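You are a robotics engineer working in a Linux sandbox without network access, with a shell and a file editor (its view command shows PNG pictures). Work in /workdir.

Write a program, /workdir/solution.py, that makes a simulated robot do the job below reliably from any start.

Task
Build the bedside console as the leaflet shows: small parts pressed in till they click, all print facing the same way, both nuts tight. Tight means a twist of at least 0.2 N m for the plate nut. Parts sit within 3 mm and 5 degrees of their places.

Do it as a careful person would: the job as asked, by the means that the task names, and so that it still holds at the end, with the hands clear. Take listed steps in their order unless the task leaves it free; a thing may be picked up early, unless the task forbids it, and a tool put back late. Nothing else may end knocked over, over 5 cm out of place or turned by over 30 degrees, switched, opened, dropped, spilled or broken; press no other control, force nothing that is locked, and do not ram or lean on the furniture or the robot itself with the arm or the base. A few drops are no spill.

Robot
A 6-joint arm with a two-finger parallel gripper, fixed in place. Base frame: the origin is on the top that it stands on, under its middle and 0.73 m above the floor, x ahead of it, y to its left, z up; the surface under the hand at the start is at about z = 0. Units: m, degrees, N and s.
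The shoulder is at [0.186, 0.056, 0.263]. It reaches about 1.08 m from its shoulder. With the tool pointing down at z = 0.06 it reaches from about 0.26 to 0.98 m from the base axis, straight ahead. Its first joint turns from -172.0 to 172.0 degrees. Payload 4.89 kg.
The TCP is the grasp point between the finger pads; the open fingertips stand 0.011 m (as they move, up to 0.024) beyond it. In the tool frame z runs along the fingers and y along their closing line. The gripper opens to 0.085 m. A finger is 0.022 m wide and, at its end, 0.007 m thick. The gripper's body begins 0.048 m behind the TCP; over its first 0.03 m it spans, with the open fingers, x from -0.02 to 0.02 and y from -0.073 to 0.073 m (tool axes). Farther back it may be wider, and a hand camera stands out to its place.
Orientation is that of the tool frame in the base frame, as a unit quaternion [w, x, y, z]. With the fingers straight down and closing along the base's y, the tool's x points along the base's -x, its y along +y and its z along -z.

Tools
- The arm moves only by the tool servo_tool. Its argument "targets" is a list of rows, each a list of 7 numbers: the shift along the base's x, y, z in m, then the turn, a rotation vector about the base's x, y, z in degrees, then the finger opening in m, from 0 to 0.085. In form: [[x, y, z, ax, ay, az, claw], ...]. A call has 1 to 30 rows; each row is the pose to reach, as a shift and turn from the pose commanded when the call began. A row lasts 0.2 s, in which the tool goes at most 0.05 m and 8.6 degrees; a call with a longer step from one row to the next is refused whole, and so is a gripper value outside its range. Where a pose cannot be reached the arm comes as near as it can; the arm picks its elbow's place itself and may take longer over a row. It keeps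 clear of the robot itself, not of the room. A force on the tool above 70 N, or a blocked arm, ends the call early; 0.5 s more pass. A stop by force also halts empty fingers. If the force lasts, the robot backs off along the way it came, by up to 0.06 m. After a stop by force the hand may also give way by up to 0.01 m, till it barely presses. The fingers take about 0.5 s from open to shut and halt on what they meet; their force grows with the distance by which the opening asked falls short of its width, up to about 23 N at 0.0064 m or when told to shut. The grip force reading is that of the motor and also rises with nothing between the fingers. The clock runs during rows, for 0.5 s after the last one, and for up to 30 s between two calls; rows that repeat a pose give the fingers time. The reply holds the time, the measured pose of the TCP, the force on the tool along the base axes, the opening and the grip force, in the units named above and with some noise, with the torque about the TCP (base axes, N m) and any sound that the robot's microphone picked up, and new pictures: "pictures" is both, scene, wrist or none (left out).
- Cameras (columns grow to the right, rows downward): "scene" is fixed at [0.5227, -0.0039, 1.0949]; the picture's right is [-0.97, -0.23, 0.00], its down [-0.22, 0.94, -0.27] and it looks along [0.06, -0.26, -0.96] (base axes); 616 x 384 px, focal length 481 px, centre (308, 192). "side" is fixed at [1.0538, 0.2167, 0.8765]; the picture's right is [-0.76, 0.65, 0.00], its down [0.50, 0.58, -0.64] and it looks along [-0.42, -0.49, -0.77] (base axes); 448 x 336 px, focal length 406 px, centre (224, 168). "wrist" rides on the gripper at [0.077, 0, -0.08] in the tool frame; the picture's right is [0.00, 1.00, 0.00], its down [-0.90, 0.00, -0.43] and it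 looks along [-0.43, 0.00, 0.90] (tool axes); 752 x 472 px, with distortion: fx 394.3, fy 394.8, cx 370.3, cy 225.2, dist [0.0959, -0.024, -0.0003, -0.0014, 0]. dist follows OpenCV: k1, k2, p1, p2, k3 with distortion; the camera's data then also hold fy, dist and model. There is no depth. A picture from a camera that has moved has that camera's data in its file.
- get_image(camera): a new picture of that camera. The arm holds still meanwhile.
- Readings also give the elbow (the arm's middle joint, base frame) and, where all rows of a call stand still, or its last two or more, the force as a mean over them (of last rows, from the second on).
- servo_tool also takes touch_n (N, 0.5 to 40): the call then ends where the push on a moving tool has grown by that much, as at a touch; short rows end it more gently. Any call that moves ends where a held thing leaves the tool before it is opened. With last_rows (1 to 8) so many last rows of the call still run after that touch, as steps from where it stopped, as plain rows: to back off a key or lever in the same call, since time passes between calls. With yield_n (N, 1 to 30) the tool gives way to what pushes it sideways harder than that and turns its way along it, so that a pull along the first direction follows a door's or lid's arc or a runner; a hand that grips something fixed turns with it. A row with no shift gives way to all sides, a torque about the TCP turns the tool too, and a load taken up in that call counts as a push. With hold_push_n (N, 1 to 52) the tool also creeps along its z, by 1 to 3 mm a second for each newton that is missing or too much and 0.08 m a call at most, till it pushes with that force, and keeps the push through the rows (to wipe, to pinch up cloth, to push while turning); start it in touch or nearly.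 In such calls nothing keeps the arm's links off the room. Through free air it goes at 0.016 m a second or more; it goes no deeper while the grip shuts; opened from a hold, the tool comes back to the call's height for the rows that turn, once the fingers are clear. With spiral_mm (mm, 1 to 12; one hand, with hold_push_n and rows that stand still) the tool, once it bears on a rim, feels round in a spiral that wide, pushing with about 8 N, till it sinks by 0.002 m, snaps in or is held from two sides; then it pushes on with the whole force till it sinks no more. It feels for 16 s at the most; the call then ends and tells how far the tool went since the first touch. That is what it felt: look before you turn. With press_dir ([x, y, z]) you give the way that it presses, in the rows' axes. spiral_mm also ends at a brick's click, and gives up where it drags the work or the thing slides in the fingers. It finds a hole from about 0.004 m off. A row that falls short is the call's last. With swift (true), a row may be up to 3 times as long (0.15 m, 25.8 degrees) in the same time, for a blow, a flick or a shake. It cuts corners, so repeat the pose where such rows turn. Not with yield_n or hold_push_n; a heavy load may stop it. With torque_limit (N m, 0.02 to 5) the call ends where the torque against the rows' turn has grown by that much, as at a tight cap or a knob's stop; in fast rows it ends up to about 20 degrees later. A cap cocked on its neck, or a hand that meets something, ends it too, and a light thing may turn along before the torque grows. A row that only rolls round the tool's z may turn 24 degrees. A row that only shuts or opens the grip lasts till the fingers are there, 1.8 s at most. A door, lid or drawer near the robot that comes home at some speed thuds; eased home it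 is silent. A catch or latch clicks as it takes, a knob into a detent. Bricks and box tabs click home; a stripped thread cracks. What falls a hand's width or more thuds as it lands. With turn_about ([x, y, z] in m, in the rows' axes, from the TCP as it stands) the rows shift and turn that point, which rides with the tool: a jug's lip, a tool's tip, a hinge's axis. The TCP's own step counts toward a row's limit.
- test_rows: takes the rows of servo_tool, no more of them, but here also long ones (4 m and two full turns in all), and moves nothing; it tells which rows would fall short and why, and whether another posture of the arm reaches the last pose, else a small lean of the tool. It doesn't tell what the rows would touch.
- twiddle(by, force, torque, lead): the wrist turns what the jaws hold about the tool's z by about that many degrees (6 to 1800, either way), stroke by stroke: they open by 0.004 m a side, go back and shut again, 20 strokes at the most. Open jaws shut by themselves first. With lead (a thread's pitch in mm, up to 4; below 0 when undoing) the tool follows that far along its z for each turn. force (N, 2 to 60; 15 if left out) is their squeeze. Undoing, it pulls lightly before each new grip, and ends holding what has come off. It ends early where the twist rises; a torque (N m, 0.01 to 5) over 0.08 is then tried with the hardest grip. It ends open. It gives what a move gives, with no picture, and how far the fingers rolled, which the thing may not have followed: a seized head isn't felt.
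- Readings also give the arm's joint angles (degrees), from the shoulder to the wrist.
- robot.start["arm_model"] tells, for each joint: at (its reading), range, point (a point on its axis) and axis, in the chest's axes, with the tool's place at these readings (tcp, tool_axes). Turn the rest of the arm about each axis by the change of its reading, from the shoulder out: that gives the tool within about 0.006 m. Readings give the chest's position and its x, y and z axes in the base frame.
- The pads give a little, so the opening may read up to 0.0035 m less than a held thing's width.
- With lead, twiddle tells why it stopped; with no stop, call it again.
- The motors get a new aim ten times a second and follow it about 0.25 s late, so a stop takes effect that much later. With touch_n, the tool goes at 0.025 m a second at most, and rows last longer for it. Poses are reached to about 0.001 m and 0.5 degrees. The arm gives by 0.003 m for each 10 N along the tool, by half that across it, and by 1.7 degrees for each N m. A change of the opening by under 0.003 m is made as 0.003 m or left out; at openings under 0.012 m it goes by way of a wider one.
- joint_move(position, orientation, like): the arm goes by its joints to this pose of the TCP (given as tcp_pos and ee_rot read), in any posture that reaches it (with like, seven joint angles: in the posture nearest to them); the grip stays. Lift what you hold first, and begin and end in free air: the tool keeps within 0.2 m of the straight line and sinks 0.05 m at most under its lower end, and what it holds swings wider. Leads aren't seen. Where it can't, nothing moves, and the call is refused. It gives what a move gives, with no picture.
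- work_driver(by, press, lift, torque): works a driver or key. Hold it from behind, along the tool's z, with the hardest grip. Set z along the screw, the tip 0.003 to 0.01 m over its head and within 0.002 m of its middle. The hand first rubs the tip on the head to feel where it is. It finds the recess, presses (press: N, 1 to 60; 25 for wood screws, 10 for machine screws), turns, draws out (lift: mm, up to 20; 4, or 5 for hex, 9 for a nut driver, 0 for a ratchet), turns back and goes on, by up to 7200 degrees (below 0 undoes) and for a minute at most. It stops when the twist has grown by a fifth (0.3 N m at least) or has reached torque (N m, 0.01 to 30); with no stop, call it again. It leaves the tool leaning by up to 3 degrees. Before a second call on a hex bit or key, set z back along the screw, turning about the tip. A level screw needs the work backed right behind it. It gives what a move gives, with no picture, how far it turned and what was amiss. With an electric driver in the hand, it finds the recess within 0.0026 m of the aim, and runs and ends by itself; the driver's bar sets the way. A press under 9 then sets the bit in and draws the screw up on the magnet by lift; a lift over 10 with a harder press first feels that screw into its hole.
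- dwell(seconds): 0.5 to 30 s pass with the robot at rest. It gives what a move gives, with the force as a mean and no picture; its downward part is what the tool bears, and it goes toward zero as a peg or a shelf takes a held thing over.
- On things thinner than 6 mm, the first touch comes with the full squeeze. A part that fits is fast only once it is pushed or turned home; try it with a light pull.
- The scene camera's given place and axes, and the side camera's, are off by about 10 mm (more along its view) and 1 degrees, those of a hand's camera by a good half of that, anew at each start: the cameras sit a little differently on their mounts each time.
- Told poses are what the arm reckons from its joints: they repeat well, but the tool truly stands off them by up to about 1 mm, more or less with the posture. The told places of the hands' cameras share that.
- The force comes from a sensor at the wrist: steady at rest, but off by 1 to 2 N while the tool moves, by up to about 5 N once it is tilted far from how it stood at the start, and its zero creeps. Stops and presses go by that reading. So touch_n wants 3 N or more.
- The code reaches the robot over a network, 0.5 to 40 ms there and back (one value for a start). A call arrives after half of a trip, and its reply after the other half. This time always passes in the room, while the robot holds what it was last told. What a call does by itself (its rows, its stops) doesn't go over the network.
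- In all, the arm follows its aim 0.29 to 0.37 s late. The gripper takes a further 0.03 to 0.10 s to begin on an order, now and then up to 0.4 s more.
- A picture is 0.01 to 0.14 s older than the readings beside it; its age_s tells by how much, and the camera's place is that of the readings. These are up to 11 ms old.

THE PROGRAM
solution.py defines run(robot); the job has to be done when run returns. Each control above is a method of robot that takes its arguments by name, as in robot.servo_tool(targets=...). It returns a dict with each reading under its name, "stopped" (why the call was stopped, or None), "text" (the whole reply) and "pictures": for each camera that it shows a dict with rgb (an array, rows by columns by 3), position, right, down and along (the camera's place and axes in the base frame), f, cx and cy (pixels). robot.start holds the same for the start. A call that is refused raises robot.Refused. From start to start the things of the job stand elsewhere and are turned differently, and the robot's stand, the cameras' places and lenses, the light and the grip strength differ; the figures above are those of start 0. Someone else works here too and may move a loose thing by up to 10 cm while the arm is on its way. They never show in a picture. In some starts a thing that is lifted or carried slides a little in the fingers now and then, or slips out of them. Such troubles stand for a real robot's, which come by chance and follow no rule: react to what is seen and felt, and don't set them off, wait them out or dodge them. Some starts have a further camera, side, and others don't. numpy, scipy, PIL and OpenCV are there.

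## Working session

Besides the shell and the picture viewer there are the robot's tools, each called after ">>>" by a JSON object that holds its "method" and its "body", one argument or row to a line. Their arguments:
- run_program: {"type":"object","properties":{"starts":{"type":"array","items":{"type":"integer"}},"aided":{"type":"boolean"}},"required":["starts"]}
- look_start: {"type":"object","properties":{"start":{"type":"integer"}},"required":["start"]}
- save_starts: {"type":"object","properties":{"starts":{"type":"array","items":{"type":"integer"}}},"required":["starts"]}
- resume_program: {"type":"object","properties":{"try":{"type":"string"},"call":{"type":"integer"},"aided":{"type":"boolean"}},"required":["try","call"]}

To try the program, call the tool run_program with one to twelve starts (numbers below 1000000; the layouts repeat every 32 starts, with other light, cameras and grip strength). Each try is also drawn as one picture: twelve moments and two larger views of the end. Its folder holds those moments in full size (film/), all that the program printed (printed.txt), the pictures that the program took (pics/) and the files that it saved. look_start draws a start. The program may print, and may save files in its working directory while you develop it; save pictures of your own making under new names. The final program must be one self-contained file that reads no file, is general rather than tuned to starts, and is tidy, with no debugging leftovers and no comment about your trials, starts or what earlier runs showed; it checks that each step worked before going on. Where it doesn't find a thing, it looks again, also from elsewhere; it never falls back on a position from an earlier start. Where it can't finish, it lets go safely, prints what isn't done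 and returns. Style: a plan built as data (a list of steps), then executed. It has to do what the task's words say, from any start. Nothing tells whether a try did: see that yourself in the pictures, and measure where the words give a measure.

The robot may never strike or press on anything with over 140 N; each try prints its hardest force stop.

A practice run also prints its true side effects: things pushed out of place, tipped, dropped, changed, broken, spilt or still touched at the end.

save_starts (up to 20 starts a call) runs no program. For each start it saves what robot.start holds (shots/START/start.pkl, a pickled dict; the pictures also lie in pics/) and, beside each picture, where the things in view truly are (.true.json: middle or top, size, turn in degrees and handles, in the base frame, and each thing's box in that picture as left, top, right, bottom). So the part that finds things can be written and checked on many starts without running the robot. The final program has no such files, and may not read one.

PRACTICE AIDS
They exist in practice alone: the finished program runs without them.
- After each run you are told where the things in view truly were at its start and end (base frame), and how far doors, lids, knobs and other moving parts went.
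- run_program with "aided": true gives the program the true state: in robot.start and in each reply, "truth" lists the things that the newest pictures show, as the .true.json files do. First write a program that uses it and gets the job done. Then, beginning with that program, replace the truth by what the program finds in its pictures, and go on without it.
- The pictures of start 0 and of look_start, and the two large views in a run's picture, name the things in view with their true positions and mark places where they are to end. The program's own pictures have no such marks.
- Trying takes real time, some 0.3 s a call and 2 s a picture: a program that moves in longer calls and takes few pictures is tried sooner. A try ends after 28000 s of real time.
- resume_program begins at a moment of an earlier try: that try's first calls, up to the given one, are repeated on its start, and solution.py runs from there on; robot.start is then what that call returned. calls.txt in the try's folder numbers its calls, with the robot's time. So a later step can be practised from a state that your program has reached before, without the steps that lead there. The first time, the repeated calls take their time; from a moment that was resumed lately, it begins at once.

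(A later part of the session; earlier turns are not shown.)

```bash
cd /workdir; ls; ls src tmp runs; wc -l src/*.py; cat build.py; cat src/a_head.py src/b_kit.py
```

```text
body.py
build.py
dev.py
fitgeo.py
lib0.py
lib1.py
mkres.py
montage.py
pics
runs
shots
solution.py
src
start0
tmp
v0.py
runs:
002_start1
004_start0
005_start0
006_start0
007_start0
008_start0
008_start11
008_start15
008_start2
008_start6
008_start8
009_start0
010_start0
011_start1
011_start3
011_start4
012_start1
013_start1
014_start1

src:
a_head.py
b_kit.py
c_camera.py
d_arm.py
e_find.py
f_bench.py
g_work.py

tmp:
cal0.pkl
cal_008_0.pkl
cal_008_11.pkl
cal_008_15.pkl
cal_008_2.pkl
cal_008_6.pkl
cal_008_8.pkl
chposes.pkl
geo.pkl
m1.png
m2.png
src_v1
t1.py
t10.py
t11.py
t12.py
t13.py
t14.py
t15.py
t16.py
t17.py
t18.py
t19.py
t2.py
t20.py
t21.py
t3.py
t4.py
t5.py
t6.py
t6b.py
t7.py
t8.py
t9.py
x_dev.py
x_nut.py
x_state.py
x_survey.py
x_topple.py
x_try1.py
x_try2.py
  123 src/a_head.py
  211 src/b_kit.py
  231 src/c_camera.py
  236 src/d_arm.py
  181 src/e_find.py
  204 src/f_bench.py
  247 src/g_work.py
 1433 total
import sys,glob
parts=[open(f).read() for f in sorted(glob.glob('/workdir/src/[a-y]_*.py'))]
extra=[open(f).read() for f in sys.argv[1:]]
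open('/workdir/solution.py','w').write(''.join(parts)+''.join('\n\n'+e for e in extra))
"""Builds the bedside console: small parts, surround, face plate, dimmer cap and nuts.

The hand camera is calibrated on the chassis, the loose parts are found by fitting edge
models to its pictures, and the steps of PLAN are then carried out and checked one by one.
Poses are 4x4 matrices in metres; the kit's drawings are in millimetres.
"""
import functools
import itertools
from dataclasses import dataclass, field

import cv2
import numpy as np

MM = 1e-3


class Trouble(Exception):
    """A step did not work out; the text says why."""


# ---------------------------------------------------------------- poses

def frame(x=0.0, y=0.0, z=0.0, yaw=0.0):
    """A shift, and a turn about the vertical in degrees."""
    c, s = np.cos(np.radians(yaw)), np.sin(np.radians(yaw))
    return np.array([[c, -s, 0, x], [s, c, 0, y], [0, 0, 1, z], [0, 0, 0, 1.0]])


def twist(six):
    """The pose of a shift and a rotation vector in radians."""
    pose = np.eye(4)
    pose[:3, :3] = cv2.Rodrigues(np.array(six[3:], float))[0]
    pose[:3, 3] = six[:3]
    return pose


def pitched(degrees):
    return twist([0, 0, 0, 0, np.radians(degrees), 0])


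def rolled(degrees):
    return twist([0, 0, 0, np.radians(degrees), 0, 0])


def inverse(pose):
    result = np.eye(4)
    result[:3, :3] = pose[:3, :3].T
    result[:3, 3] = -pose[:3, :3].T @ pose[:3, 3]
    return result


def apply(pose, points):
    return np.asarray(points) @ pose[:3, :3].T + pose[:3, 3]


def raised(pose, height):
    return frame(z=height) @ pose


def turn_between(a, b):
    """The rotation vector in degrees, about the base axes, that takes pose a to pose b."""
    return np.degrees(cv2.Rodrigues(b[:3, :3] @ a[:3, :3].T)[0].ravel())


def distance(a, b):
    return np.linalg.norm(a[:3, 3] - b[:3, 3])


def yaw_of(pose):
    return np.degrees(np.arctan2(pose[1, 0], pose[0, 0]))


def tilt_of(pose):
    """How far the pose's z axis is from pointing up, in degrees."""
    return np.degrees(np.arccos(np.clip(pose[2, 2], -1, 1)))


def wrap(degrees):
    return (degrees + 180) % 360 - 180


def unit(vectors):
    return vectors / (np.linalg.norm(vectors, axis=-1, keepdims=True) + 1e-12)


def box(x0, x1, y0, y1, z0, z1):
    """A box given in millimetres, as its pose and half sizes."""
    low, high = np.array([x0, y0, z0]) * MM, np.array([x1, y1, z1]) * MM
    return frame(*(low + high) / 2), (high - low) / 2


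def placed(pose, boxes):
    return [(pose @ own, half) for own, half in boxes]


def in_boxes(boxes, points):
    """The points in each box's own axes, and the boxes' half sizes."""
    poses = np.array([pose for pose, _ in boxes])
    halves = np.array([half for _, half in boxes])
    return (points[None] - poses[:, None, :3, 3]) @ poses[:, :3, :3], halves[:, None]


def clearance(balls, boxes):
    """The least gap between balls (rows of x, y, z, radius) and boxes."""
    if not boxes:
        return np.inf
    local, half = in_boxes(boxes, balls[:, :3])
    out = np.abs(local) - half
    gaps = np.linalg.norm(np.maximum(out, 0), axis=2) + np.minimum(out.max(2), 0)
    return (gaps - balls[:, 3]).min()


def hidden(points, eye, boxes):
    """Which points have a box between them and the eye."""
    if not boxes or not len(points):
        return np.zeros(len(points), bool)
    start, half = in_boxes(boxes, points + 2.5 * MM * unit(eye - points))
    ray = in_boxes(boxes, eye[None])[0] - start + 1e-12
    first, second = (-half - start) / ray, (half - start) / ray
    enter, leave = np.minimum(first, second).max(2), np.maximum(first, second).min(2)
    return ((enter < leave) & (leave > 0) & (enter < 1)).any(0)


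# ---------------------------------------------------------------- the kit

# An edge model has a row for each sample: its place, the edge's direction, the normals of the
# two faces that meet there, the way to its brighter side if known, and whether it shows only
# as an outline.
PLACE, ALONG, FACE_A, FACE_B, BRIGHT, OUTLINE = (
    slice(0, 3), slice(3, 6), slice(6, 9), slice(9, 12), slice(12, 15), 15)
NORMAL, COLOUR = slice(3, 6), slice(6, 9)   # the same for a colour sample, after its place
UP = np.array([0.0, 0.0, 1.0])


def edge(start, end, face_a, face_b, step, bright=(0, 0, 0), outline=False):
    length = np.linalg.norm(end - start)
    count = max(1, int(length / step))
    return [np.r_[(start + (end - start) * (k + 1) / (count + 1)) * MM, (end - start) / length,
                  face_a, face_b, bright, outline] for k in range(count)]


def oblong(width, depth, z, x=0.0, y=0.0):
    return np.array([[x + u * width / 2, y + v * depth / 2, z]
                     for u, v in ((-1, -1), (1, -1), (1, 1), (-1, 1))])


def circle(diameter, z, step=15):
    angles = np.radians(np.arange(0, 360, step))
    return np.c_[diameter / 2 * np.cos(angles), diameter / 2 * np.sin(angles), np.full(len(angles), z)]


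def loft(rings, step=3.0):
    """The edges of a solid through these rings, from the lowest up."""
    count = len(rings[0])
    sides = [unit(np.cross(np.roll(low, -1, 0) - low, high - low))
             for low, high in zip(rings, rings[1:])]
    faces = [np.tile(-UP, (count, 1))] + sides + [np.tile(UP, (count, 1))]
    rows = []
    for level, ring in enumerate(rings):
        for k in range(count):
            rows += edge(ring[k - 1], ring[k], faces[level][k - 1], faces[level + 1][k - 1], step)
            if level < len(sides) and rings[level + 1][k, 2] - ring[k, 2] > step:
                rows += edge(ring[k], rings[level + 1][k], sides[level][k - 1], sides[level][k],
                             step, outline=count > 4)
    return rows


def rim(ring, step, facing=0, bright=0):
    """A level ring of edges. It shows where its outer (facing 1) or inner (-1) wall does, or
    from anywhere above (0), and is brighter outside (bright 1) or inside (-1)."""
    rows = []
    for start, end in zip(np.roll(ring, 1, 0), ring):
        out = unit(np.cross(end - start, UP))
        face = unit(facing * out - 0.08 * UP) if facing else UP
        rows += edge(start, end, face, face, step, bright * out)
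    return rows


def walls(width, depth, thickness, z0, z1, x=0.0, y=0.0):
    """Four boxes round an opening."""
    x0, x1, y0, y1 = x - width / 2, x + width / 2, y - depth / 2, y + depth / 2
    return [box(x0 - thickness, x1 + thickness, y0 - thickness, y0, z0, z1),
            box(x0 - thickness, x1 + thickness, y1, y1 + thickness, z0, z1),
            box(x0 - thickness, x0, y0, y1, z0, z1), box(x1, x1 + thickness, y0, y1, z0, z1)]


def spots(ring, normal, colour):
    """Colour samples on a level face, as rows of place, normal and colour."""
    middle = ring.mean(0)
    places = (ring + np.roll(ring, 1, 0)) / 2 if len(ring) == 4 else ring[len(ring) // 8::len(ring) // 4]
    return [np.r_[(0.6 * place + 0.4 * middle) * MM, normal, colour]
            for place in (middle, *places, *ring[::len(ring) // 4])]


def solid(colour, *rings):
    """A piece of a part: its edges, its colour samples and its bounds."""
    low, high = max(zip(rings, rings[1:]), key=lambda pair: (pair[1] - pair[0])[:, 2].max())
    skin = spots(rings[0], -UP, colour) + spots(rings[-1], UP, colour)
    for k in range(0, len(low), 1 if len(low) == 4 else 2):
        normal = unit(np.cross(low[k] - low[k - 1], high[k] - low[k]))
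        for u, v in itertools.product((0.25, 0.75) if len(low) == 4 else (0.5,), (0.3, 0.7)):
            level = (1 - v) * low + v * high
            skin.append(np.r_[(u * level[k] + (1 - u) * level[k - 1]) * MM, normal, colour])
    return loft(rings), skin, np.vstack(rings)


def mark(colour, ring, bright=0):
    """A flat piece on top of a part."""
    return rim(ring, 3, 0, bright), spots(ring, UP, colour), ring


def housing(colour, width, depth, top):
    """A block that is bevelled at both ends."""
    return solid(colour, oblong(width - 1.7, depth - 1.7, 0), oblong(width, depth, 1.5),
                 oblong(width, depth, top - 1.5), oblong(width - 1.7, depth - 1.7, top))


def rails(colour, edges, *rings):
    """The only piece of a large part: these edges, and colour samples along rings on its top."""
    samples = [row for ring in rings for row in rim(ring, 15)]
    return edges, [np.r_[row[PLACE], UP, colour] for row in samples], rings[0]


@dataclass(eq=False)
class Kind:
    """A kind of part. Its own axes: x as its print reads, z up from the middle of its foot.
    Its colours are given with the room's as (1, 1, 1)."""
    name: str
    size: tuple             # width, depth and height in mm
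    top: float              # height of its top face in mm
    grip: float             # height of the fingertips in mm
    pieces: list            # later ones cover the earlier
    symmetry: int = 360     # turns by this many degrees change nothing; 0 for a round part
    label: tuple = None     # x, y, width and depth of some print, and the axis across its strokes
    boxes: list = None

    def __post_init__(self):
        width, depth, height = self.size
        self.large = width > 100
        self.edges = np.vstack([edges for edges, _, _ in self.pieces])
        self.skin = np.zeros((0, 9))
        for _, skin, bounds in self.pieces:
            places = self.skin[:, PLACE] / MM
            covered = ((places > bounds.min(0) - 1) & (places < bounds.max(0) + 1)).all(1)
            self.skin = np.vstack([self.skin[~covered], skin])
        self.boxes = self.boxes or [box(-width / 2, width / 2, -depth / 2, depth / 2, 0, height)]
        self.skin = self.skin[(self.skin[:, NORMAL] @ UP > -0.9) | (self.skin[:, PLACE] @ UP < MM)]
        self.centre = np.array([0, 0, self.top / 2 * MM])
        self.hull = np.array([apply(pose, half * corner) for pose, half in self.boxes
                              for corner in itertools.product((-1, 0, 1), repeat=3)])

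    def rests(self):
        """The part lying flat over the origin: upright, on each of its sides, and upside down."""
        for turn in (np.eye(4), pitched(90), pitched(-90), rolled(90), rolled(-90), rolled(180)):
            x, y, _ = apply(turn, self.centre)
            yield frame(-x, -y, -apply(turn, self.hull)[:, 2].min()) @ turn


def switch(name, colour):
    rocker = oblong(17, 26, 32.3, 0, 3.6)
    return Kind(name, (22, 36, 38), 33, 12,
                [housing(colour, 22, 36, 32.3), mark(PALE, oblong(19.4, 7, 32.5, 0, -13)),
                 solid(colour, rocker, rocker + np.outer([0.7, 0.7, 5.4, 5.4], UP))],
                label=(0, -13.5, 13, 3.5, 0),
                boxes=[box(-11, 11, -18, 18, 0, 32.3), box(-8.5, 8.5, 0, 17, 32.3, 37.7)])


PALE, DARK, BRASS = (1.0, 1.0, 1.05), (0.17, 0.18, 0.19), (0.7, 0.58, 0.22)
DECK, RIM_TOP, STUD_TOP, STUD_X = 16.0, 24.3, 57.0, 126.5
SOCKETS = {  # x, y, width and depth on the chassis, and the colour of the socket's floor
    "clock module": (-83, 35, 60, 32, (60, 62, 70)),
    "charging module": (-32, 35, 22, 32, (170, 175, 175)),
    "block battery": (12, 35, 46, 26, (165, 150, 35)),
    "left relay": (56, 35, 19, 28, (165, 100, 45)),
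    "right relay": (85, 35, 19, 28, (165, 100, 45)),
    "white switch": (-101, -33, 22, 36, (170, 175, 185)),
    "blue switch": (-65, -33, 22, 36, (35, 70, 160)),
    "red switch": (-29, -33, 22, 36, (150, 35, 40)),
    "green switch": (7, -33, 22, 36, (35, 125, 70)),
    "dimmer module": (54, -33, 36, 36, (170, 175, 175)),
    "fuse": (100, -33, 19, 9, (90, 45, 130)),
}
WINDOWS = [SOCKETS[name][:4] for name in SOCKETS if name.endswith(("module", "switch"))]

CHASSIS_EDGES = np.array(
    rim(oblong(298.3, 135, DECK), 12, -1, 1)
    + [row for x, y, w, d, _ in SOCKETS.values()
       for row in rim(oblong(w + 6.6, d + 6.6, DECK, x, y), 6, 1, 1)
       + rim(oblong(w + 3.7, d + 3.7, RIM_TOP, x, y), 6, -1, 1)
       + rim(oblong(w + 1.3, d + 1.3, DECK, x, y), 6, -1, -1)])
SOCKET_WALLS = [wall for x, y, w, d, _ in SOCKETS.values()
                for wall in walls(w + 1.3, d + 1.3, 2.6, DECK, RIM_TOP, x, y)]
CHASSIS_BOXES = [box(-150, 150, -68, 68, 0, DECK), box(-119, 116, -55, 55, DECK, RIM_TOP)] + [
    box(x - 4, x + 4, -4, 4, DECK, STUD_TOP) for x in (-STUD_X, STUD_X)]

FUSE = Kind("fuse", (19, 9, 23), 22.5, 10,
            [solid((0.6, 0.6, 0.6), oblong(18.4, 8.6, 0), oblong(18.4, 8.6, 8)),
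             solid((0.55, 0.25, 0.7), oblong(18.8, 9, 8), oblong(18.8, 9, 21.5), oblong(17.4, 7.6, 22.6))],
            180)
BATTERY = Kind("block battery", (46, 26, 18), 17.3, 10, [housing((1.0, 0.85, 0.25), 46, 25.8, 17.3)],
               label=(-7.5, 0, 6, 12, 1))
RELAY = Kind("relay", (19, 28, 24), 23.5, 10,
             [solid(DARK, oblong(17.2, 26.2, 0), oblong(18.8, 27.8, 1.5), oblong(18.8, 27.8, 5.4)),
              solid((0.9, 0.45, 0.12), oblong(17.6, 26.6, 5.4), oblong(17.4, 26.4, 23.3))], 180)
CLOCK = Kind("clock module", (60, 32, 36), 35, 12,
             [housing((0.22, 0.24, 0.27), 60, 32, 35.1),
              mark((0.65, 0.73, 0.65), oblong(50.8, 19.5, 35.4, 0, 2.5), -1)], label=(0, -12, 34, 3, 0))
CHARGER = Kind("charging module", (22, 32, 36), 35, 12,
               [housing(PALE, 22, 32, 35.2), mark(DARK, oblong(13, 5.5, 35.3, 0, 9), 1),
                mark(DARK, oblong(13, 5.5, 35.3), 1)], label=(0, 9, 8, 9, 1))
DIMMER = Kind("dimmer module", (36, 36, 44), 32.5, 12,
              [housing(PALE, 36, 36, 32.5),
               solid((0.6, 0.6, 0.6), circle(5.8, 32.5, step=45), circle(5.6, 43.2, step=45))],
              90, boxes=[box(-18, 18, -18, 18, 0, 32.5), box(-3, 3, -3, 3, 32.5, 44)])
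WHITE = switch("white switch", PALE)
BLUE = switch("blue switch", (0.25, 0.45, 1.0))
RED = switch("red switch", (0.9, 0.25, 0.25))
GREEN = switch("green switch", (0.25, 0.7, 0.4))
CAP = Kind("dimmer cap", (30, 30, 17), 16.5, 4,
           [solid(DARK, circle(30, 0), circle(30, 14), circle(26.5, 16.5)),
            mark((1.05, 0.9, 0.45), circle(20.6, 16.8), -1)], 0)
NUT = Kind("plate nut", (27, 27, 20), 15, 3,
           [solid(BRASS, circle(26, 0), circle(26, 14)), solid(BRASS, circle(21, 14), circle(18.2, 17.5))], 0)
SURROUND = Kind("teak surround", (300, 136, 26), 25, 14,
                [rails((0.77, 0.5, 0.25), loft([oblong(300.3, 136.2, 0), oblong(300.3, 136.2, 25.3)], 10)
                       + rim(oblong(281.4, 117, 25.3), 10) + rim(oblong(281.4, 117, 0), 10, -1),
                       oblong(290.5, 126.5, 25.3))],
                180, boxes=walls(281, 117, 9.5, 0, 26))
PLATE = Kind("face plate", (300, 136, 24), 3, 8,
             [rails((0.95, 0.9, 0.5), rim(oblong(300, 136, 3), 10)
                    + [row for x, y, w, d in WINDOWS for z, facing in ((3, 1), (0, -1))
                       for row in rim(oblong(w + 2.4, d + 2.4, z, x, y), 5, facing)],
                    oblong(280, 120, 3))],
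             boxes=[box(-150, 150, -68, 68, 0, 3), box(-44, 44, -2, 6, 3, 24)])
```

```bash
cd /workdir; cat src/c_camera.py src/d_arm.py
```

```text
# ---------------------------------------------------------------- pictures

def finger_length(opening):
    """How far the fingertips stand beyond the TCP."""
    return np.interp(opening, [0, 0.012, 0.025, 0.04, 0.055, 0.07, 0.085],
                     [0.0244, 0.0246, 0.0243, 0.0228, 0.0203, 0.0166, 0.011])


def finger_hulls(opening):
    """Corners, in the tool frame, of convex pieces that enclose the two fingers."""
    gap, tip = opening / 2, finger_length(opening)
    pieces = [[(0.011, gap, tip), (0.011, gap + 0.007, tip), (0.011, gap, tip - 0.038)],
              [(0.008, gap + 0.011, tip - 0.002), (0.008, gap + 0.015, tip - 0.03),
               (0.011, gap + 0.007, tip - 0.038)],
              [(0.02, gap + 0.002, tip - 0.034), (0.02, gap + 0.02, tip - 0.03),
               (0.014, gap + 0.038, tip - 0.033), (0.014, 0.08, -0.06), (0.02, gap / 2, -0.05)]]
    return [np.array([(u * x, v * y, z) for x, y, z in piece for u in (-1, 1)])
            for piece in pieces for v in (-1, 1)]


class Shot:
    """A picture without its distortion, with its camera and the pixels that show the room."""

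    def __init__(self, picture, mount=np.eye(4), tool=None, opening=None):
        self.lens = np.array([[picture["f"], 0, picture["cx"]],
                              [0, picture.get("fy", picture["f"]), picture["cy"]], [0, 0, 1]])
        rgb = np.asarray(picture["rgb"], np.uint8)
        self.size = rgb.shape[1::-1]
        maps = cv2.initUndistortRectifyMap(self.lens, np.array(picture.get("dist", [0.0] * 5)),
                                           None, self.lens, self.size, cv2.CV_32FC1)
        self.rgb = cv2.remap(rgb, *maps, cv2.INTER_CUBIC, borderMode=cv2.BORDER_REPLICATE)
        self.inside = cv2.remap(np.ones(rgb.shape[:2], np.uint8), *maps, cv2.INTER_NEAREST)
        u, _, v = np.linalg.svd(np.array([picture[k] for k in ("right", "down", "along")]).T)
        self.told = np.eye(4)
        self.told[:3, :3], self.told[:3, 3] = u @ v, picture["position"]
        self.tool, self.opening = tool, opening
        self.remount(mount)

    def remount(self, mount):
        """Sets how the camera truly stands off its told pose."""
        self.pose = self.told @ mount
        self.eye = self.pose[:3, 3]
        free = self.inside.copy()
        if self.tool is not None:
            for hull in finger_hulls(self.opening):
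                corners = self.project(apply(self.tool, hull)).round().astype(np.int32)
                cv2.fillConvexPoly(free, cv2.convexHull(corners), 0)
        self.free = cv2.erode(free, np.ones((7, 7), np.uint8), borderValue=0)

    def pixels(self, points):
        """Where points given in the camera's axes fall."""
        flat = points[..., :2] / np.maximum(points[..., 2:], 0.01)
        return flat * self.lens[[0, 1], [0, 1]] + self.lens[:2, 2]

    def project(self, points):
        return self.pixels(apply(inverse(self.pose), points))

    def shows(self, pixels):
        u, v = (np.clip(pixels[..., k].round(), 0, self.size[k] - 1).astype(int) for k in (0, 1))
        return self.free[v, u] > 0

    def plan(self, pose, half, pitch):
        """The picture laid on the plane z = 0 of a pose, within these half sizes, with rows
        along its y and columns along its x, and the cells that it covers."""
        size = tuple(2 * int(round(h / pitch)) + 1 for h in half)
        cells = np.array([[pitch, 0, -pitch * (size[0] // 2)], [0, pitch, -pitch * (size[1] // 2)],
                          [0, 0, 0], [0, 0, 1]])
        to_pixels = self.lens @ (inverse(self.pose) @ pose)[:3] @ cells
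        blur = 0.4 * pitch * self.lens[0, 0] / abs(self.eye[2] - pose[2, 3])
        rgb = cv2.GaussianBlur(self.rgb, (0, 0), blur) if blur > 0.5 else self.rgb
        image = cv2.warpPerspective(rgb, to_pixels, size, flags=cv2.INTER_LINEAR
                                    | cv2.WARP_INVERSE_MAP, borderMode=cv2.BORDER_REPLICATE)
        covered = cv2.warpPerspective(self.free, to_pixels, size, flags=cv2.WARP_INVERSE_MAP) > 0
        ahead = (to_pixels[2, 0] * np.arange(size[0]) + to_pixels[2, 2]
                 + to_pixels[2, 1] * np.arange(size[1])[:, None]) > 0
        return image, covered & ahead

    def match(self, edges, to_camera, reach, cover):
        """Seeks each visible edge sample within `reach` pixels, across its direction."""
        eye = inverse(to_camera)[:3, 3]
        sight = eye - edges[:, PLACE]
        a, b = ((edges[:, face] * sight).sum(1) > 0 for face in (FACE_A, FACE_B))
        edges = edges[np.where(edges[:, OUTLINE] > 0, a ^ b, a | b)]
        edges = edges[self.shows(self.pixels(apply(to_camera, edges[:, PLACE])))]
        edges = edges[~hidden(edges[:, PLACE], eye, cover)]
        if not len(edges):
            return Matches(self, np.zeros((0, 3)), np.zeros((0, 2)), np.zeros((0, 2)), np.zeros(0))
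        at, ahead, bright = (self.pixels(apply(to_camera, edges[:, PLACE] + MM * shift))
                             for shift in (0, edges[:, ALONG], edges[:, BRIGHT]))
        along = unit(ahead - at)
        across = along[:, ::-1] * [-1, 1]
        steps = np.arange(-reach - 1, reach + 1.01, 0.5)
        line = at[:, None] + steps[:, None] * across[:, None]
        profile = sum(np.sqrt(cv2.remap(self.rgb, (line + k * along[:, None]).astype(np.float32),
                                        None, cv2.INTER_CUBIC).astype(np.float32))
                      for k in (-2, -1, 0, 1, 2)) / 5
        change = profile[:, 2:] - profile[:, :-2]
        slope = np.linalg.norm(change, axis=2)
        slope *= change.sum(2) * ((bright - at) * across).sum(1)[:, None] >= 0
        left, middle, right = slope[:, :-2], slope[:, 1:-1], slope[:, 2:]
        steps = steps[2:-2]
        merit = ((middle >= left) & (middle > right)) * middle / (middle + 1.0) * np.exp(
            -(steps / reach) ** 2)
        best = np.arange(len(edges)), merit.argmax(1)
        left, middle, right = left[best], middle[best], right[best]
        offset = steps[best[1]] + 0.25 * (left - right) / np.minimum(left - 2 * middle + right, -1e-6)
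        strength = (merit[best] > 0) * middle ** 2 / (middle ** 2 + 0.3 ** 2)
        return Matches(self, edges[:, PLACE], at + np.clip(offset, -reach, reach)[:, None] * across,
                       across, strength)


@dataclass
class Matches:
    """Model points and the edges found for them in one shot."""
    shot: Shot
    points: np.ndarray
    found: np.ndarray
    across: np.ndarray
    strength: np.ndarray

    def misses(self, to_camera):
        return ((self.shot.pixels(apply(to_camera, self.points)) - self.found) * self.across).sum(1)


def adjust(matches, to_cameras, values, spread, tolerance):
    """Robust least squares: the values, each expected within its spread of zero, for which
    the model-to-camera poses to_cameras(values) best explain the matches."""
    def misses(trial):
        return np.concatenate([m.misses(pose) for m, pose in zip(matches, to_cameras(trial))])

    strength = np.concatenate([m.strength for m in matches])
    free = np.flatnonzero(spread)
    scale = np.eye(len(values))[free] * np.asarray(spread)[free, None]
    now = misses(values)
    slopes = np.array([(misses(values + 0.01 * row) - now) / 0.01 for row in scale]).T
    prior, step = values[free] / np.asarray(spread)[free], np.zeros(len(free))
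    for _ in range(6):
        weight = strength / (1 + ((now + slopes @ step) / tolerance) ** 2)
        step = -np.linalg.solve((slopes.T * weight) @ slopes + np.eye(len(free)),
                                (slopes.T * weight) @ now + prior)
    return values + step @ scale


def support(matches, to_cameras, tolerance=1.0):
    """The share of the visible samples that lie on an edge, and how many are visible."""
    good = np.concatenate([m.strength * np.exp(-0.5 * (m.misses(pose) / tolerance) ** 2)
                           for m, pose in zip(matches, to_cameras)])
    return good.sum() / (len(good) + 3), len(good)


LEVEL = np.array([0.01, 0.01, 0.0005, 0, 0, 0.2])   # how far a fit may shift and turn a thing
FREE = np.array([0.01, 0.01, 0.01, 0.2, 0.2, 0.2])


def fit(edges, guess, shots, own=(), others=(), spread=LEVEL, reaches=(6, 4, 3, 2, 2)):
    """The pose near a guess at which an edge model fits the shots, and its support.
    `own` boxes move with the model and `others` stand in the room; both may hide edges."""
    def moved(values):
        return pivot @ twist(values) @ inverse(pivot) @ guess

    def to_cameras(values):
        pose = moved(values)
        return [inverse(shot.pose) @ pose for shot in shots]

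    values, pivot = np.zeros(6), frame(*apply(guess, edges[:, PLACE].mean(0)))
    cover = list(own) + placed(inverse(guess), others)
    for reach in reaches:
        matches = [shot.match(edges, pose, reach, cover)
                   for shot, pose in zip(shots, to_cameras(values))]
        values = adjust(matches, to_cameras, values, spread, max(0.5, reach / 3))
    return moved(values), support(matches, to_cameras(values))[0]


# ---------------------------------------------------------------- finding the chassis

def tints(rgb):
    """Colour features that change little with the light."""
    log = np.log(rgb.astype(np.float32) + 12)
    return np.dstack([log[..., 0] - log[..., 1], log[..., 2] - log[..., 1], 0.4 * log.mean(2)])


def chassis_pattern(pitch):
    image = np.full((161, 321, 3), (150, 155, 160), np.uint8)
    image[12:149, 10:311] = (80, 90, 108)
    for x, y, width, depth, colour in SOCKETS.values():
        for border, shade in ((3, 35), (-1, colour)):
            u, v = width // 2 + border, depth // 2 + border
            image[80 + y - v:81 + y + v, 160 + x - u:161 + x + u] = shade
    step = int(round(pitch / MM))
    return tints(cv2.GaussianBlur(image, (0, 0), step / 2)[::step, ::step])


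def spot_chassis(shot, near, radius, turns, pitch):
    """Where, round a pose, a shot looks most like the empty chassis: likeness and pose."""
    pattern = chassis_pattern(pitch)
    best = (-1.0, near)
    for turn in turns:
        axes = near @ frame(yaw=turn)
        image, covered = shot.plan(raised(axes, 0.018), (radius + 0.16, radius + 0.08), pitch)
        image[~covered] = np.median(shot.rgb, axis=(0, 1))
        likeness = cv2.matchTemplate(tints(image), pattern, cv2.TM_CCOEFF_NORMED)
        _, peak, _, (u, v) = cv2.minMaxLoc(likeness)
        if peak > best[0]:
            rows, columns = likeness.shape
            best = (peak, axes @ frame((u - columns // 2) * pitch, (v - rows // 2) * pitch))
    return best


def calibrate(shots, sightings):
    """The chassis's pose and the hand camera's mount from several shots of the chassis and
    its rough pose in each, and the support that these have."""
    guess = sightings[0]

    def to_cameras(values):
        chassis, mount = guess @ twist(values[:6]), twist(values[6:])
        return [inverse(shot.told @ mount) @ chassis for shot in shots]

    spread = np.array([0.03, 0.03, 0.001, 0, 0, 0.1] + [0.007] * 3 + [0.012] * 3)
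    corners = np.repeat(oblong(120, 50, DECK + 3) * MM, 2, axis=0)
    matches = [Matches(shot, corners, shot.project(apply(pose, corners)), np.tile(np.eye(2), (4, 1)),
                       np.ones(8)) for shot, pose in zip(shots, sightings)]
    values = np.zeros(12)
    for tolerance in (30, 5):
        values = adjust(matches, to_cameras, values, spread, tolerance)
    for reach in (7, 5, 4, 3, 2, 2, 2):
        matches = [shot.match(CHASSIS_EDGES, pose, reach, SOCKET_WALLS)
                   for shot, pose in zip(shots, to_cameras(values))]
        values = adjust(matches, to_cameras, values, spread, max(0.5, reach / 4))
    return guess @ twist(values[:6]), twist(values[6:]), support(matches, to_cameras(values))[0]



# ---------------------------------------------------------------- the arm's shape and reach

FIRST_JOINT = np.array([0.06, 0.0, 0.263])
UPPER_ARM, FOREARM = 0.425, 0.392
STAND_BOXES = [box(-110, 160, -215, 135, 55, 105), box(-30, 150, -90, 90, 105, 330),
               box(-110, -30, -210, -130, 0, 1000)]


def tool_pose(point, yaw, lean=0.0, side=0.0):
    """The tool at a point, pointing down with its camera on the side opposite `yaw`, then
    tipped toward `yaw` and sideways."""
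    return frame(*point, yaw) @ rolled(side) @ pitched(180 - lean)


def heading(tool):
    return np.degrees(np.arctan2(-tool[0, 1], tool[1, 1]))


def bearing(pose):
    """Direction in degrees and distance of a pose from the first joint."""
    x, y = pose[:2, 3] - FIRST_JOINT[:2]
    return np.degrees(np.arctan2(y, x)), np.hypot(x, y)


def posture(tool):
    """The first and the last joint's angles and balls round the links; None if out of reach."""
    wrist = tool[:3, 3] - 0.242 * tool[:3, 2]
    x, y, _ = wrist - FIRST_JOINT
    if np.hypot(x, y) < 0.15:
        return None
    swing = np.arctan2(y, x) - np.arcsin(0.134 / np.hypot(x, y))
    ahead = np.array([np.cos(swing), np.sin(swing), 0])
    left = np.array([-ahead[1], ahead[0], 0])
    pivot = unit(np.cross(left, tool[:3, 2]))
    roll = np.degrees(np.arctan2(-pivot @ tool[:3, 1], pivot @ tool[:3, 0]))
    knuckle = wrist + 0.1 * pivot
    out, up = (knuckle - FIRST_JOINT) @ ahead, knuckle[2] - FIRST_JOINT[2]
    span = np.hypot(out, up)
    if not 0.135 < span < 0.808 or out < 0 or abs(roll) > 172 or abs(swing) > np.radians(165):
        return None
    rise = np.arctan2(up, out) + np.arccos(
        (span ** 2 + UPPER_ARM ** 2 - FOREARM ** 2) / (2 * UPPER_ARM * span))
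    elbow = FIRST_JOINT + UPPER_ARM * (np.cos(rise) * ahead + np.sin(rise) * UP)
    links = [(elbow + 0.138 * left, elbow - 0.01 * left, 0.065, 3),
             (elbow + 0.007 * left, knuckle - 0.127 * left, 0.048, 12),
             (knuckle - 0.145 * left, knuckle, 0.05, 5), (knuckle + 0.015 * pivot, wrist, 0.05, 4),
             (wrist - 0.015 * tool[:3, 2], wrist + 0.1 * tool[:3, 2], 0.048, 4)]
    balls = np.vstack([np.c_[np.linspace(a, b, count), np.full(count, radius)]
                       for a, b, radius, count in links])
    return np.degrees(swing), roll, balls


@functools.lru_cache(maxsize=None)
def hand_balls(opening):
    """Balls round the fingers, their linkage, the gripper's body and the camera."""
    gap, tip = opening / 2, finger_length(opening)
    side = [(x, gap + 0.0035, tip - 0.003 - z, 0.0035)
            for x in (-0.008, -0.003, 0.003, 0.008) for z in np.arange(0, 0.034, 0.0055)]
    side += [(x, gap + 0.007 + z / 7, tip - z, 0.004)
             for x in (-0.004, 0.004) for z in np.arange(0.007, 0.034, 0.006)]
    side += [(x, gap + y, tip - 0.046, 0.012) for x in (-0.008, 0.008) for y in (0.012, 0.026)]
    side += [(0, y, -0.062, 0.018) for y in (0.01, 0.035, 0.056)]
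    body = [(0, 0, z, 0.042) for z in (-0.09, -0.115, -0.14)]
    body += [(0.083, 0, -0.092, 0.024), (0.055, 0, -0.11, 0.022), (-0.045, 0, -0.09, 0.026)]
    return np.array(side + [(x, -y, z, r) for x, y, z, r in side] + body)


def balls_in(boxes):
    """Balls that fill boxes."""
    rows = []
    for pose, half in boxes:
        radius = max(half.min(), 0.005)
        axes = [np.linspace(-max(h - radius, 0), max(h - radius, 0), int(h / max(radius, 0.01)) + 1)
                for h in half]
        rows += [(*apply(pose, point), radius) for point in itertools.product(*axes)]
    return np.array(rows)


def room_for(tool, carried, obstacles):
    """The least gap to the obstacles of the balls that the tool carries and, less a further
    allowance, of the arm; negative in a collision or out of reach."""
    arm = posture(tool)
    if arm is None:
        return -1.0
    balls = np.vstack([np.c_[apply(tool, carried[:, :3]), carried[:, 3]], arm[2] + [0, 0, 0, 0.008]])
    return min(clearance(balls, obstacles), (balls[:, 2] - balls[:, 3]).min() + 0.002)


def between(start, goal, share):
    pose = twist([0, 0, 0, *np.radians(turn_between(start, goal)) * share]) @ start
    pose[:3, 3] = start[:3, 3] + share * (goal[:3, 3] - start[:3, 3])
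    return pose


def line(start, goal, pace=0.04, turn_pace=7.0):
    """Poses along the straight way to a goal, at most one pace apart."""
    turn = np.linalg.norm(turn_between(start, goal))
    count = int(max(distance(start, goal) / pace, turn / turn_pace)) + 1
    return [between(start, goal, (k + 1) / count) for k in range(count)]


def polar(tool):
    """A tool pose as bearing, distance, height, heading, lean and sideways lean."""
    lean, side = np.degrees([np.arctan2(-tool[2, 0], -tool[2, 2]), np.arcsin(tool[2, 1])])
    return np.array([*bearing(tool), tool[2, 3], heading(tool), lean, side])


def from_polar(direction, radius, height, *angles):
    x, y, _ = FIRST_JOINT + apply(frame(yaw=direction), [radius, 0, 0])
    return tool_pose((x, y, height), *angles)


def sweep(start, goal, speed):
    """Poses on an arc round the first joint, the hand turning the way that its joint allows."""
    (swing_a, roll_a, _), (swing_b, roll_b, _) = posture(start), posture(goal)
    first = polar(start)
    change = polar(goal) - first
    turn = swing_b - swing_a - (roll_b - roll_a)
    change[3] = turn + wrap(change[3] - turn)
    length = np.linalg.norm([np.radians(change[0]) * (first[1] + max(change[1], 0)), *change[1:3]])
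    count = int(max(length / 0.042, np.linalg.norm(change[3:]) / 7.0) / speed) + 1
    return [from_polar(*first + share * change) for share in np.linspace(0, 1, count + 1)[1:-1]] + [goal]


def lifted(tool, height):
    """The tool brought up to a height, drawn in or pushed out as far as its reach demands."""
    direction, radius, z, *angles = polar(tool)
    for shift in sorted(np.arange(-0.2, 0.1, 0.01), key=abs):
        pose = from_polar(direction, radius + shift, max(z, height), *angles)
        if posture(pose):
            return pose
    return None


def route(start, goal, carried, obstacles, speed=1.0):
    """A free way between two poses over the lowest height that has one, or None."""
    least = min(0.012, room_for(start, carried, obstacles), room_for(goal, carried, obstacles))
    for height in (0.0, 0.07, 0.085, 0.1, 0.115, 0.13, 0.16, 0.2, 0.28, 0.36, 0.44):
        first, last = lifted(start, height), lifted(goal, height)
        if first is None or last is None or not posture(goal):
            continue
        across = sweep(first, last, speed)
        if any(room_for(pose, carried, obstacles) < 0.02 for pose in across):
            continue
        up, down = line(start, first, 0.04 * speed), line(last, goal, 0.03 * speed)
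        if all(room_for(pose, carried, obstacles) >= least - 0.002 for pose in up[:-1] + down[:-1]):
            poses = [start] + up + across + down
            return [b for a, b in zip(poses, poses[1:]) if np.abs(a - b).max() > 1e-6] or [goal]
    return None


# ---------------------------------------------------------------- moving the arm

class Arm:
    """Sends poses to the robot and keeps its last readings."""

    def __init__(self, robot):
        self.robot, self.sounds = robot, ""
        self.read(robot.start)
        self.aim, self.opening = self.pose, min(self.width, 0.085)

    def read(self, reply):
        self.reply = reply
        w, *axis = unit(np.array(reply["ee_rot"], float))
        turn = unit(np.array(axis)) * 2 * np.arctan2(np.linalg.norm(axis), w)
        self.pose = twist([*reply["tcp_pos"], *turn])
        self.width = reply["grip_width"]
        self.force, self.torque = np.array(reply["contact_force"]), np.array(reply["torque"])
        self.sounds += "".join(row for row in reply["text"].splitlines() if row.startswith("heard"))
        return reply

    def rows(self, poses):
        rows, last = [], np.zeros(3)
        for pose in poses:
            turn = turn_between(self.aim, pose)
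            last = min(turn, turn - 360 * unit(turn), key=lambda way: np.linalg.norm(way - last))
            rows.append([*map(float, pose[:3, 3] - self.aim[:3, 3]), *map(float, last),
                         float(self.opening)])
        return rows

    def can_reach(self, poses):
        spaced = poses[::-1][::len(poses) // 20 + 1][::-1]
        return not self.robot.test_rows(targets=self.rows(spaced)).get("would fall short")

    def send(self, poses, **options):
        """One call through these poses; tells why it stopped early, if it did."""
        reply = self.read(self.robot.servo_tool(targets=self.rows(poses), **options))
        self.aim = self.pose if reply["stopped"] else poses[-1]
        return reply["stopped"]

    def follow(self, poses):
        """Goes through free air."""
        for first in range(0, len(poses), 22):
            stopped = self.send(poses[first:first + 22])
            if stopped:
                raise Trouble(stopped)
        self.settle(poses[-1], 2 * MM, 1.0)
        if distance(self.pose, poses[-1]) > 5 * MM:
            raise Trouble("the arm fell short of its goal")

    def settle(self, goal, within=0.5 * MM, degrees=0.4):
        """Corrects the pose in free air till the readings agree with the goal."""
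        for _ in range(5):
            off, turn = distance(self.pose, goal), np.linalg.norm(turn_between(self.pose, goal))
            if off < within and turn < degrees:
                return
            far = distance(self.pose, self.aim) > 1.3 * MM
            self.aim = self.pose if far else between(self.aim, self.pose, 0.5)
            stopped = self.send(line(self.aim, goal, 0.02, 4)[:20] + [goal])
            if stopped:
                raise Trouble(stopped)

    def go(self, goal, pace=0.03):
        self.follow(line(self.aim, goal, pace))

    def feel(self, goal, force):
        """Goes gently toward a goal; tells whether something was in the way."""
        return bool(self.send(line(self.aim, goal, 0.004), touch_n=force))

    def set_fingers(self, opening):
        self.opening = min(opening, 0.085)
        self.send([self.aim])

    def push(self, force, rows=1, **options):
        """Pushes along the tool till it sinks no more, and takes the load off again."""
        self.send([self.aim] * rows, hold_push_n=force, **options)
        reached = self.pose
        if not self.reply["stopped"]:
            self.aim = reached @ frame(z=0.32 * MM * max(0.0, -self.force @ reached[:3, 2]))
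            self.send(line(self.aim, reached, 0.005))

    def picture(self):
        self.send([self.aim], pictures="wrist")
        return self.reply["pictures"]["wrist"]
```

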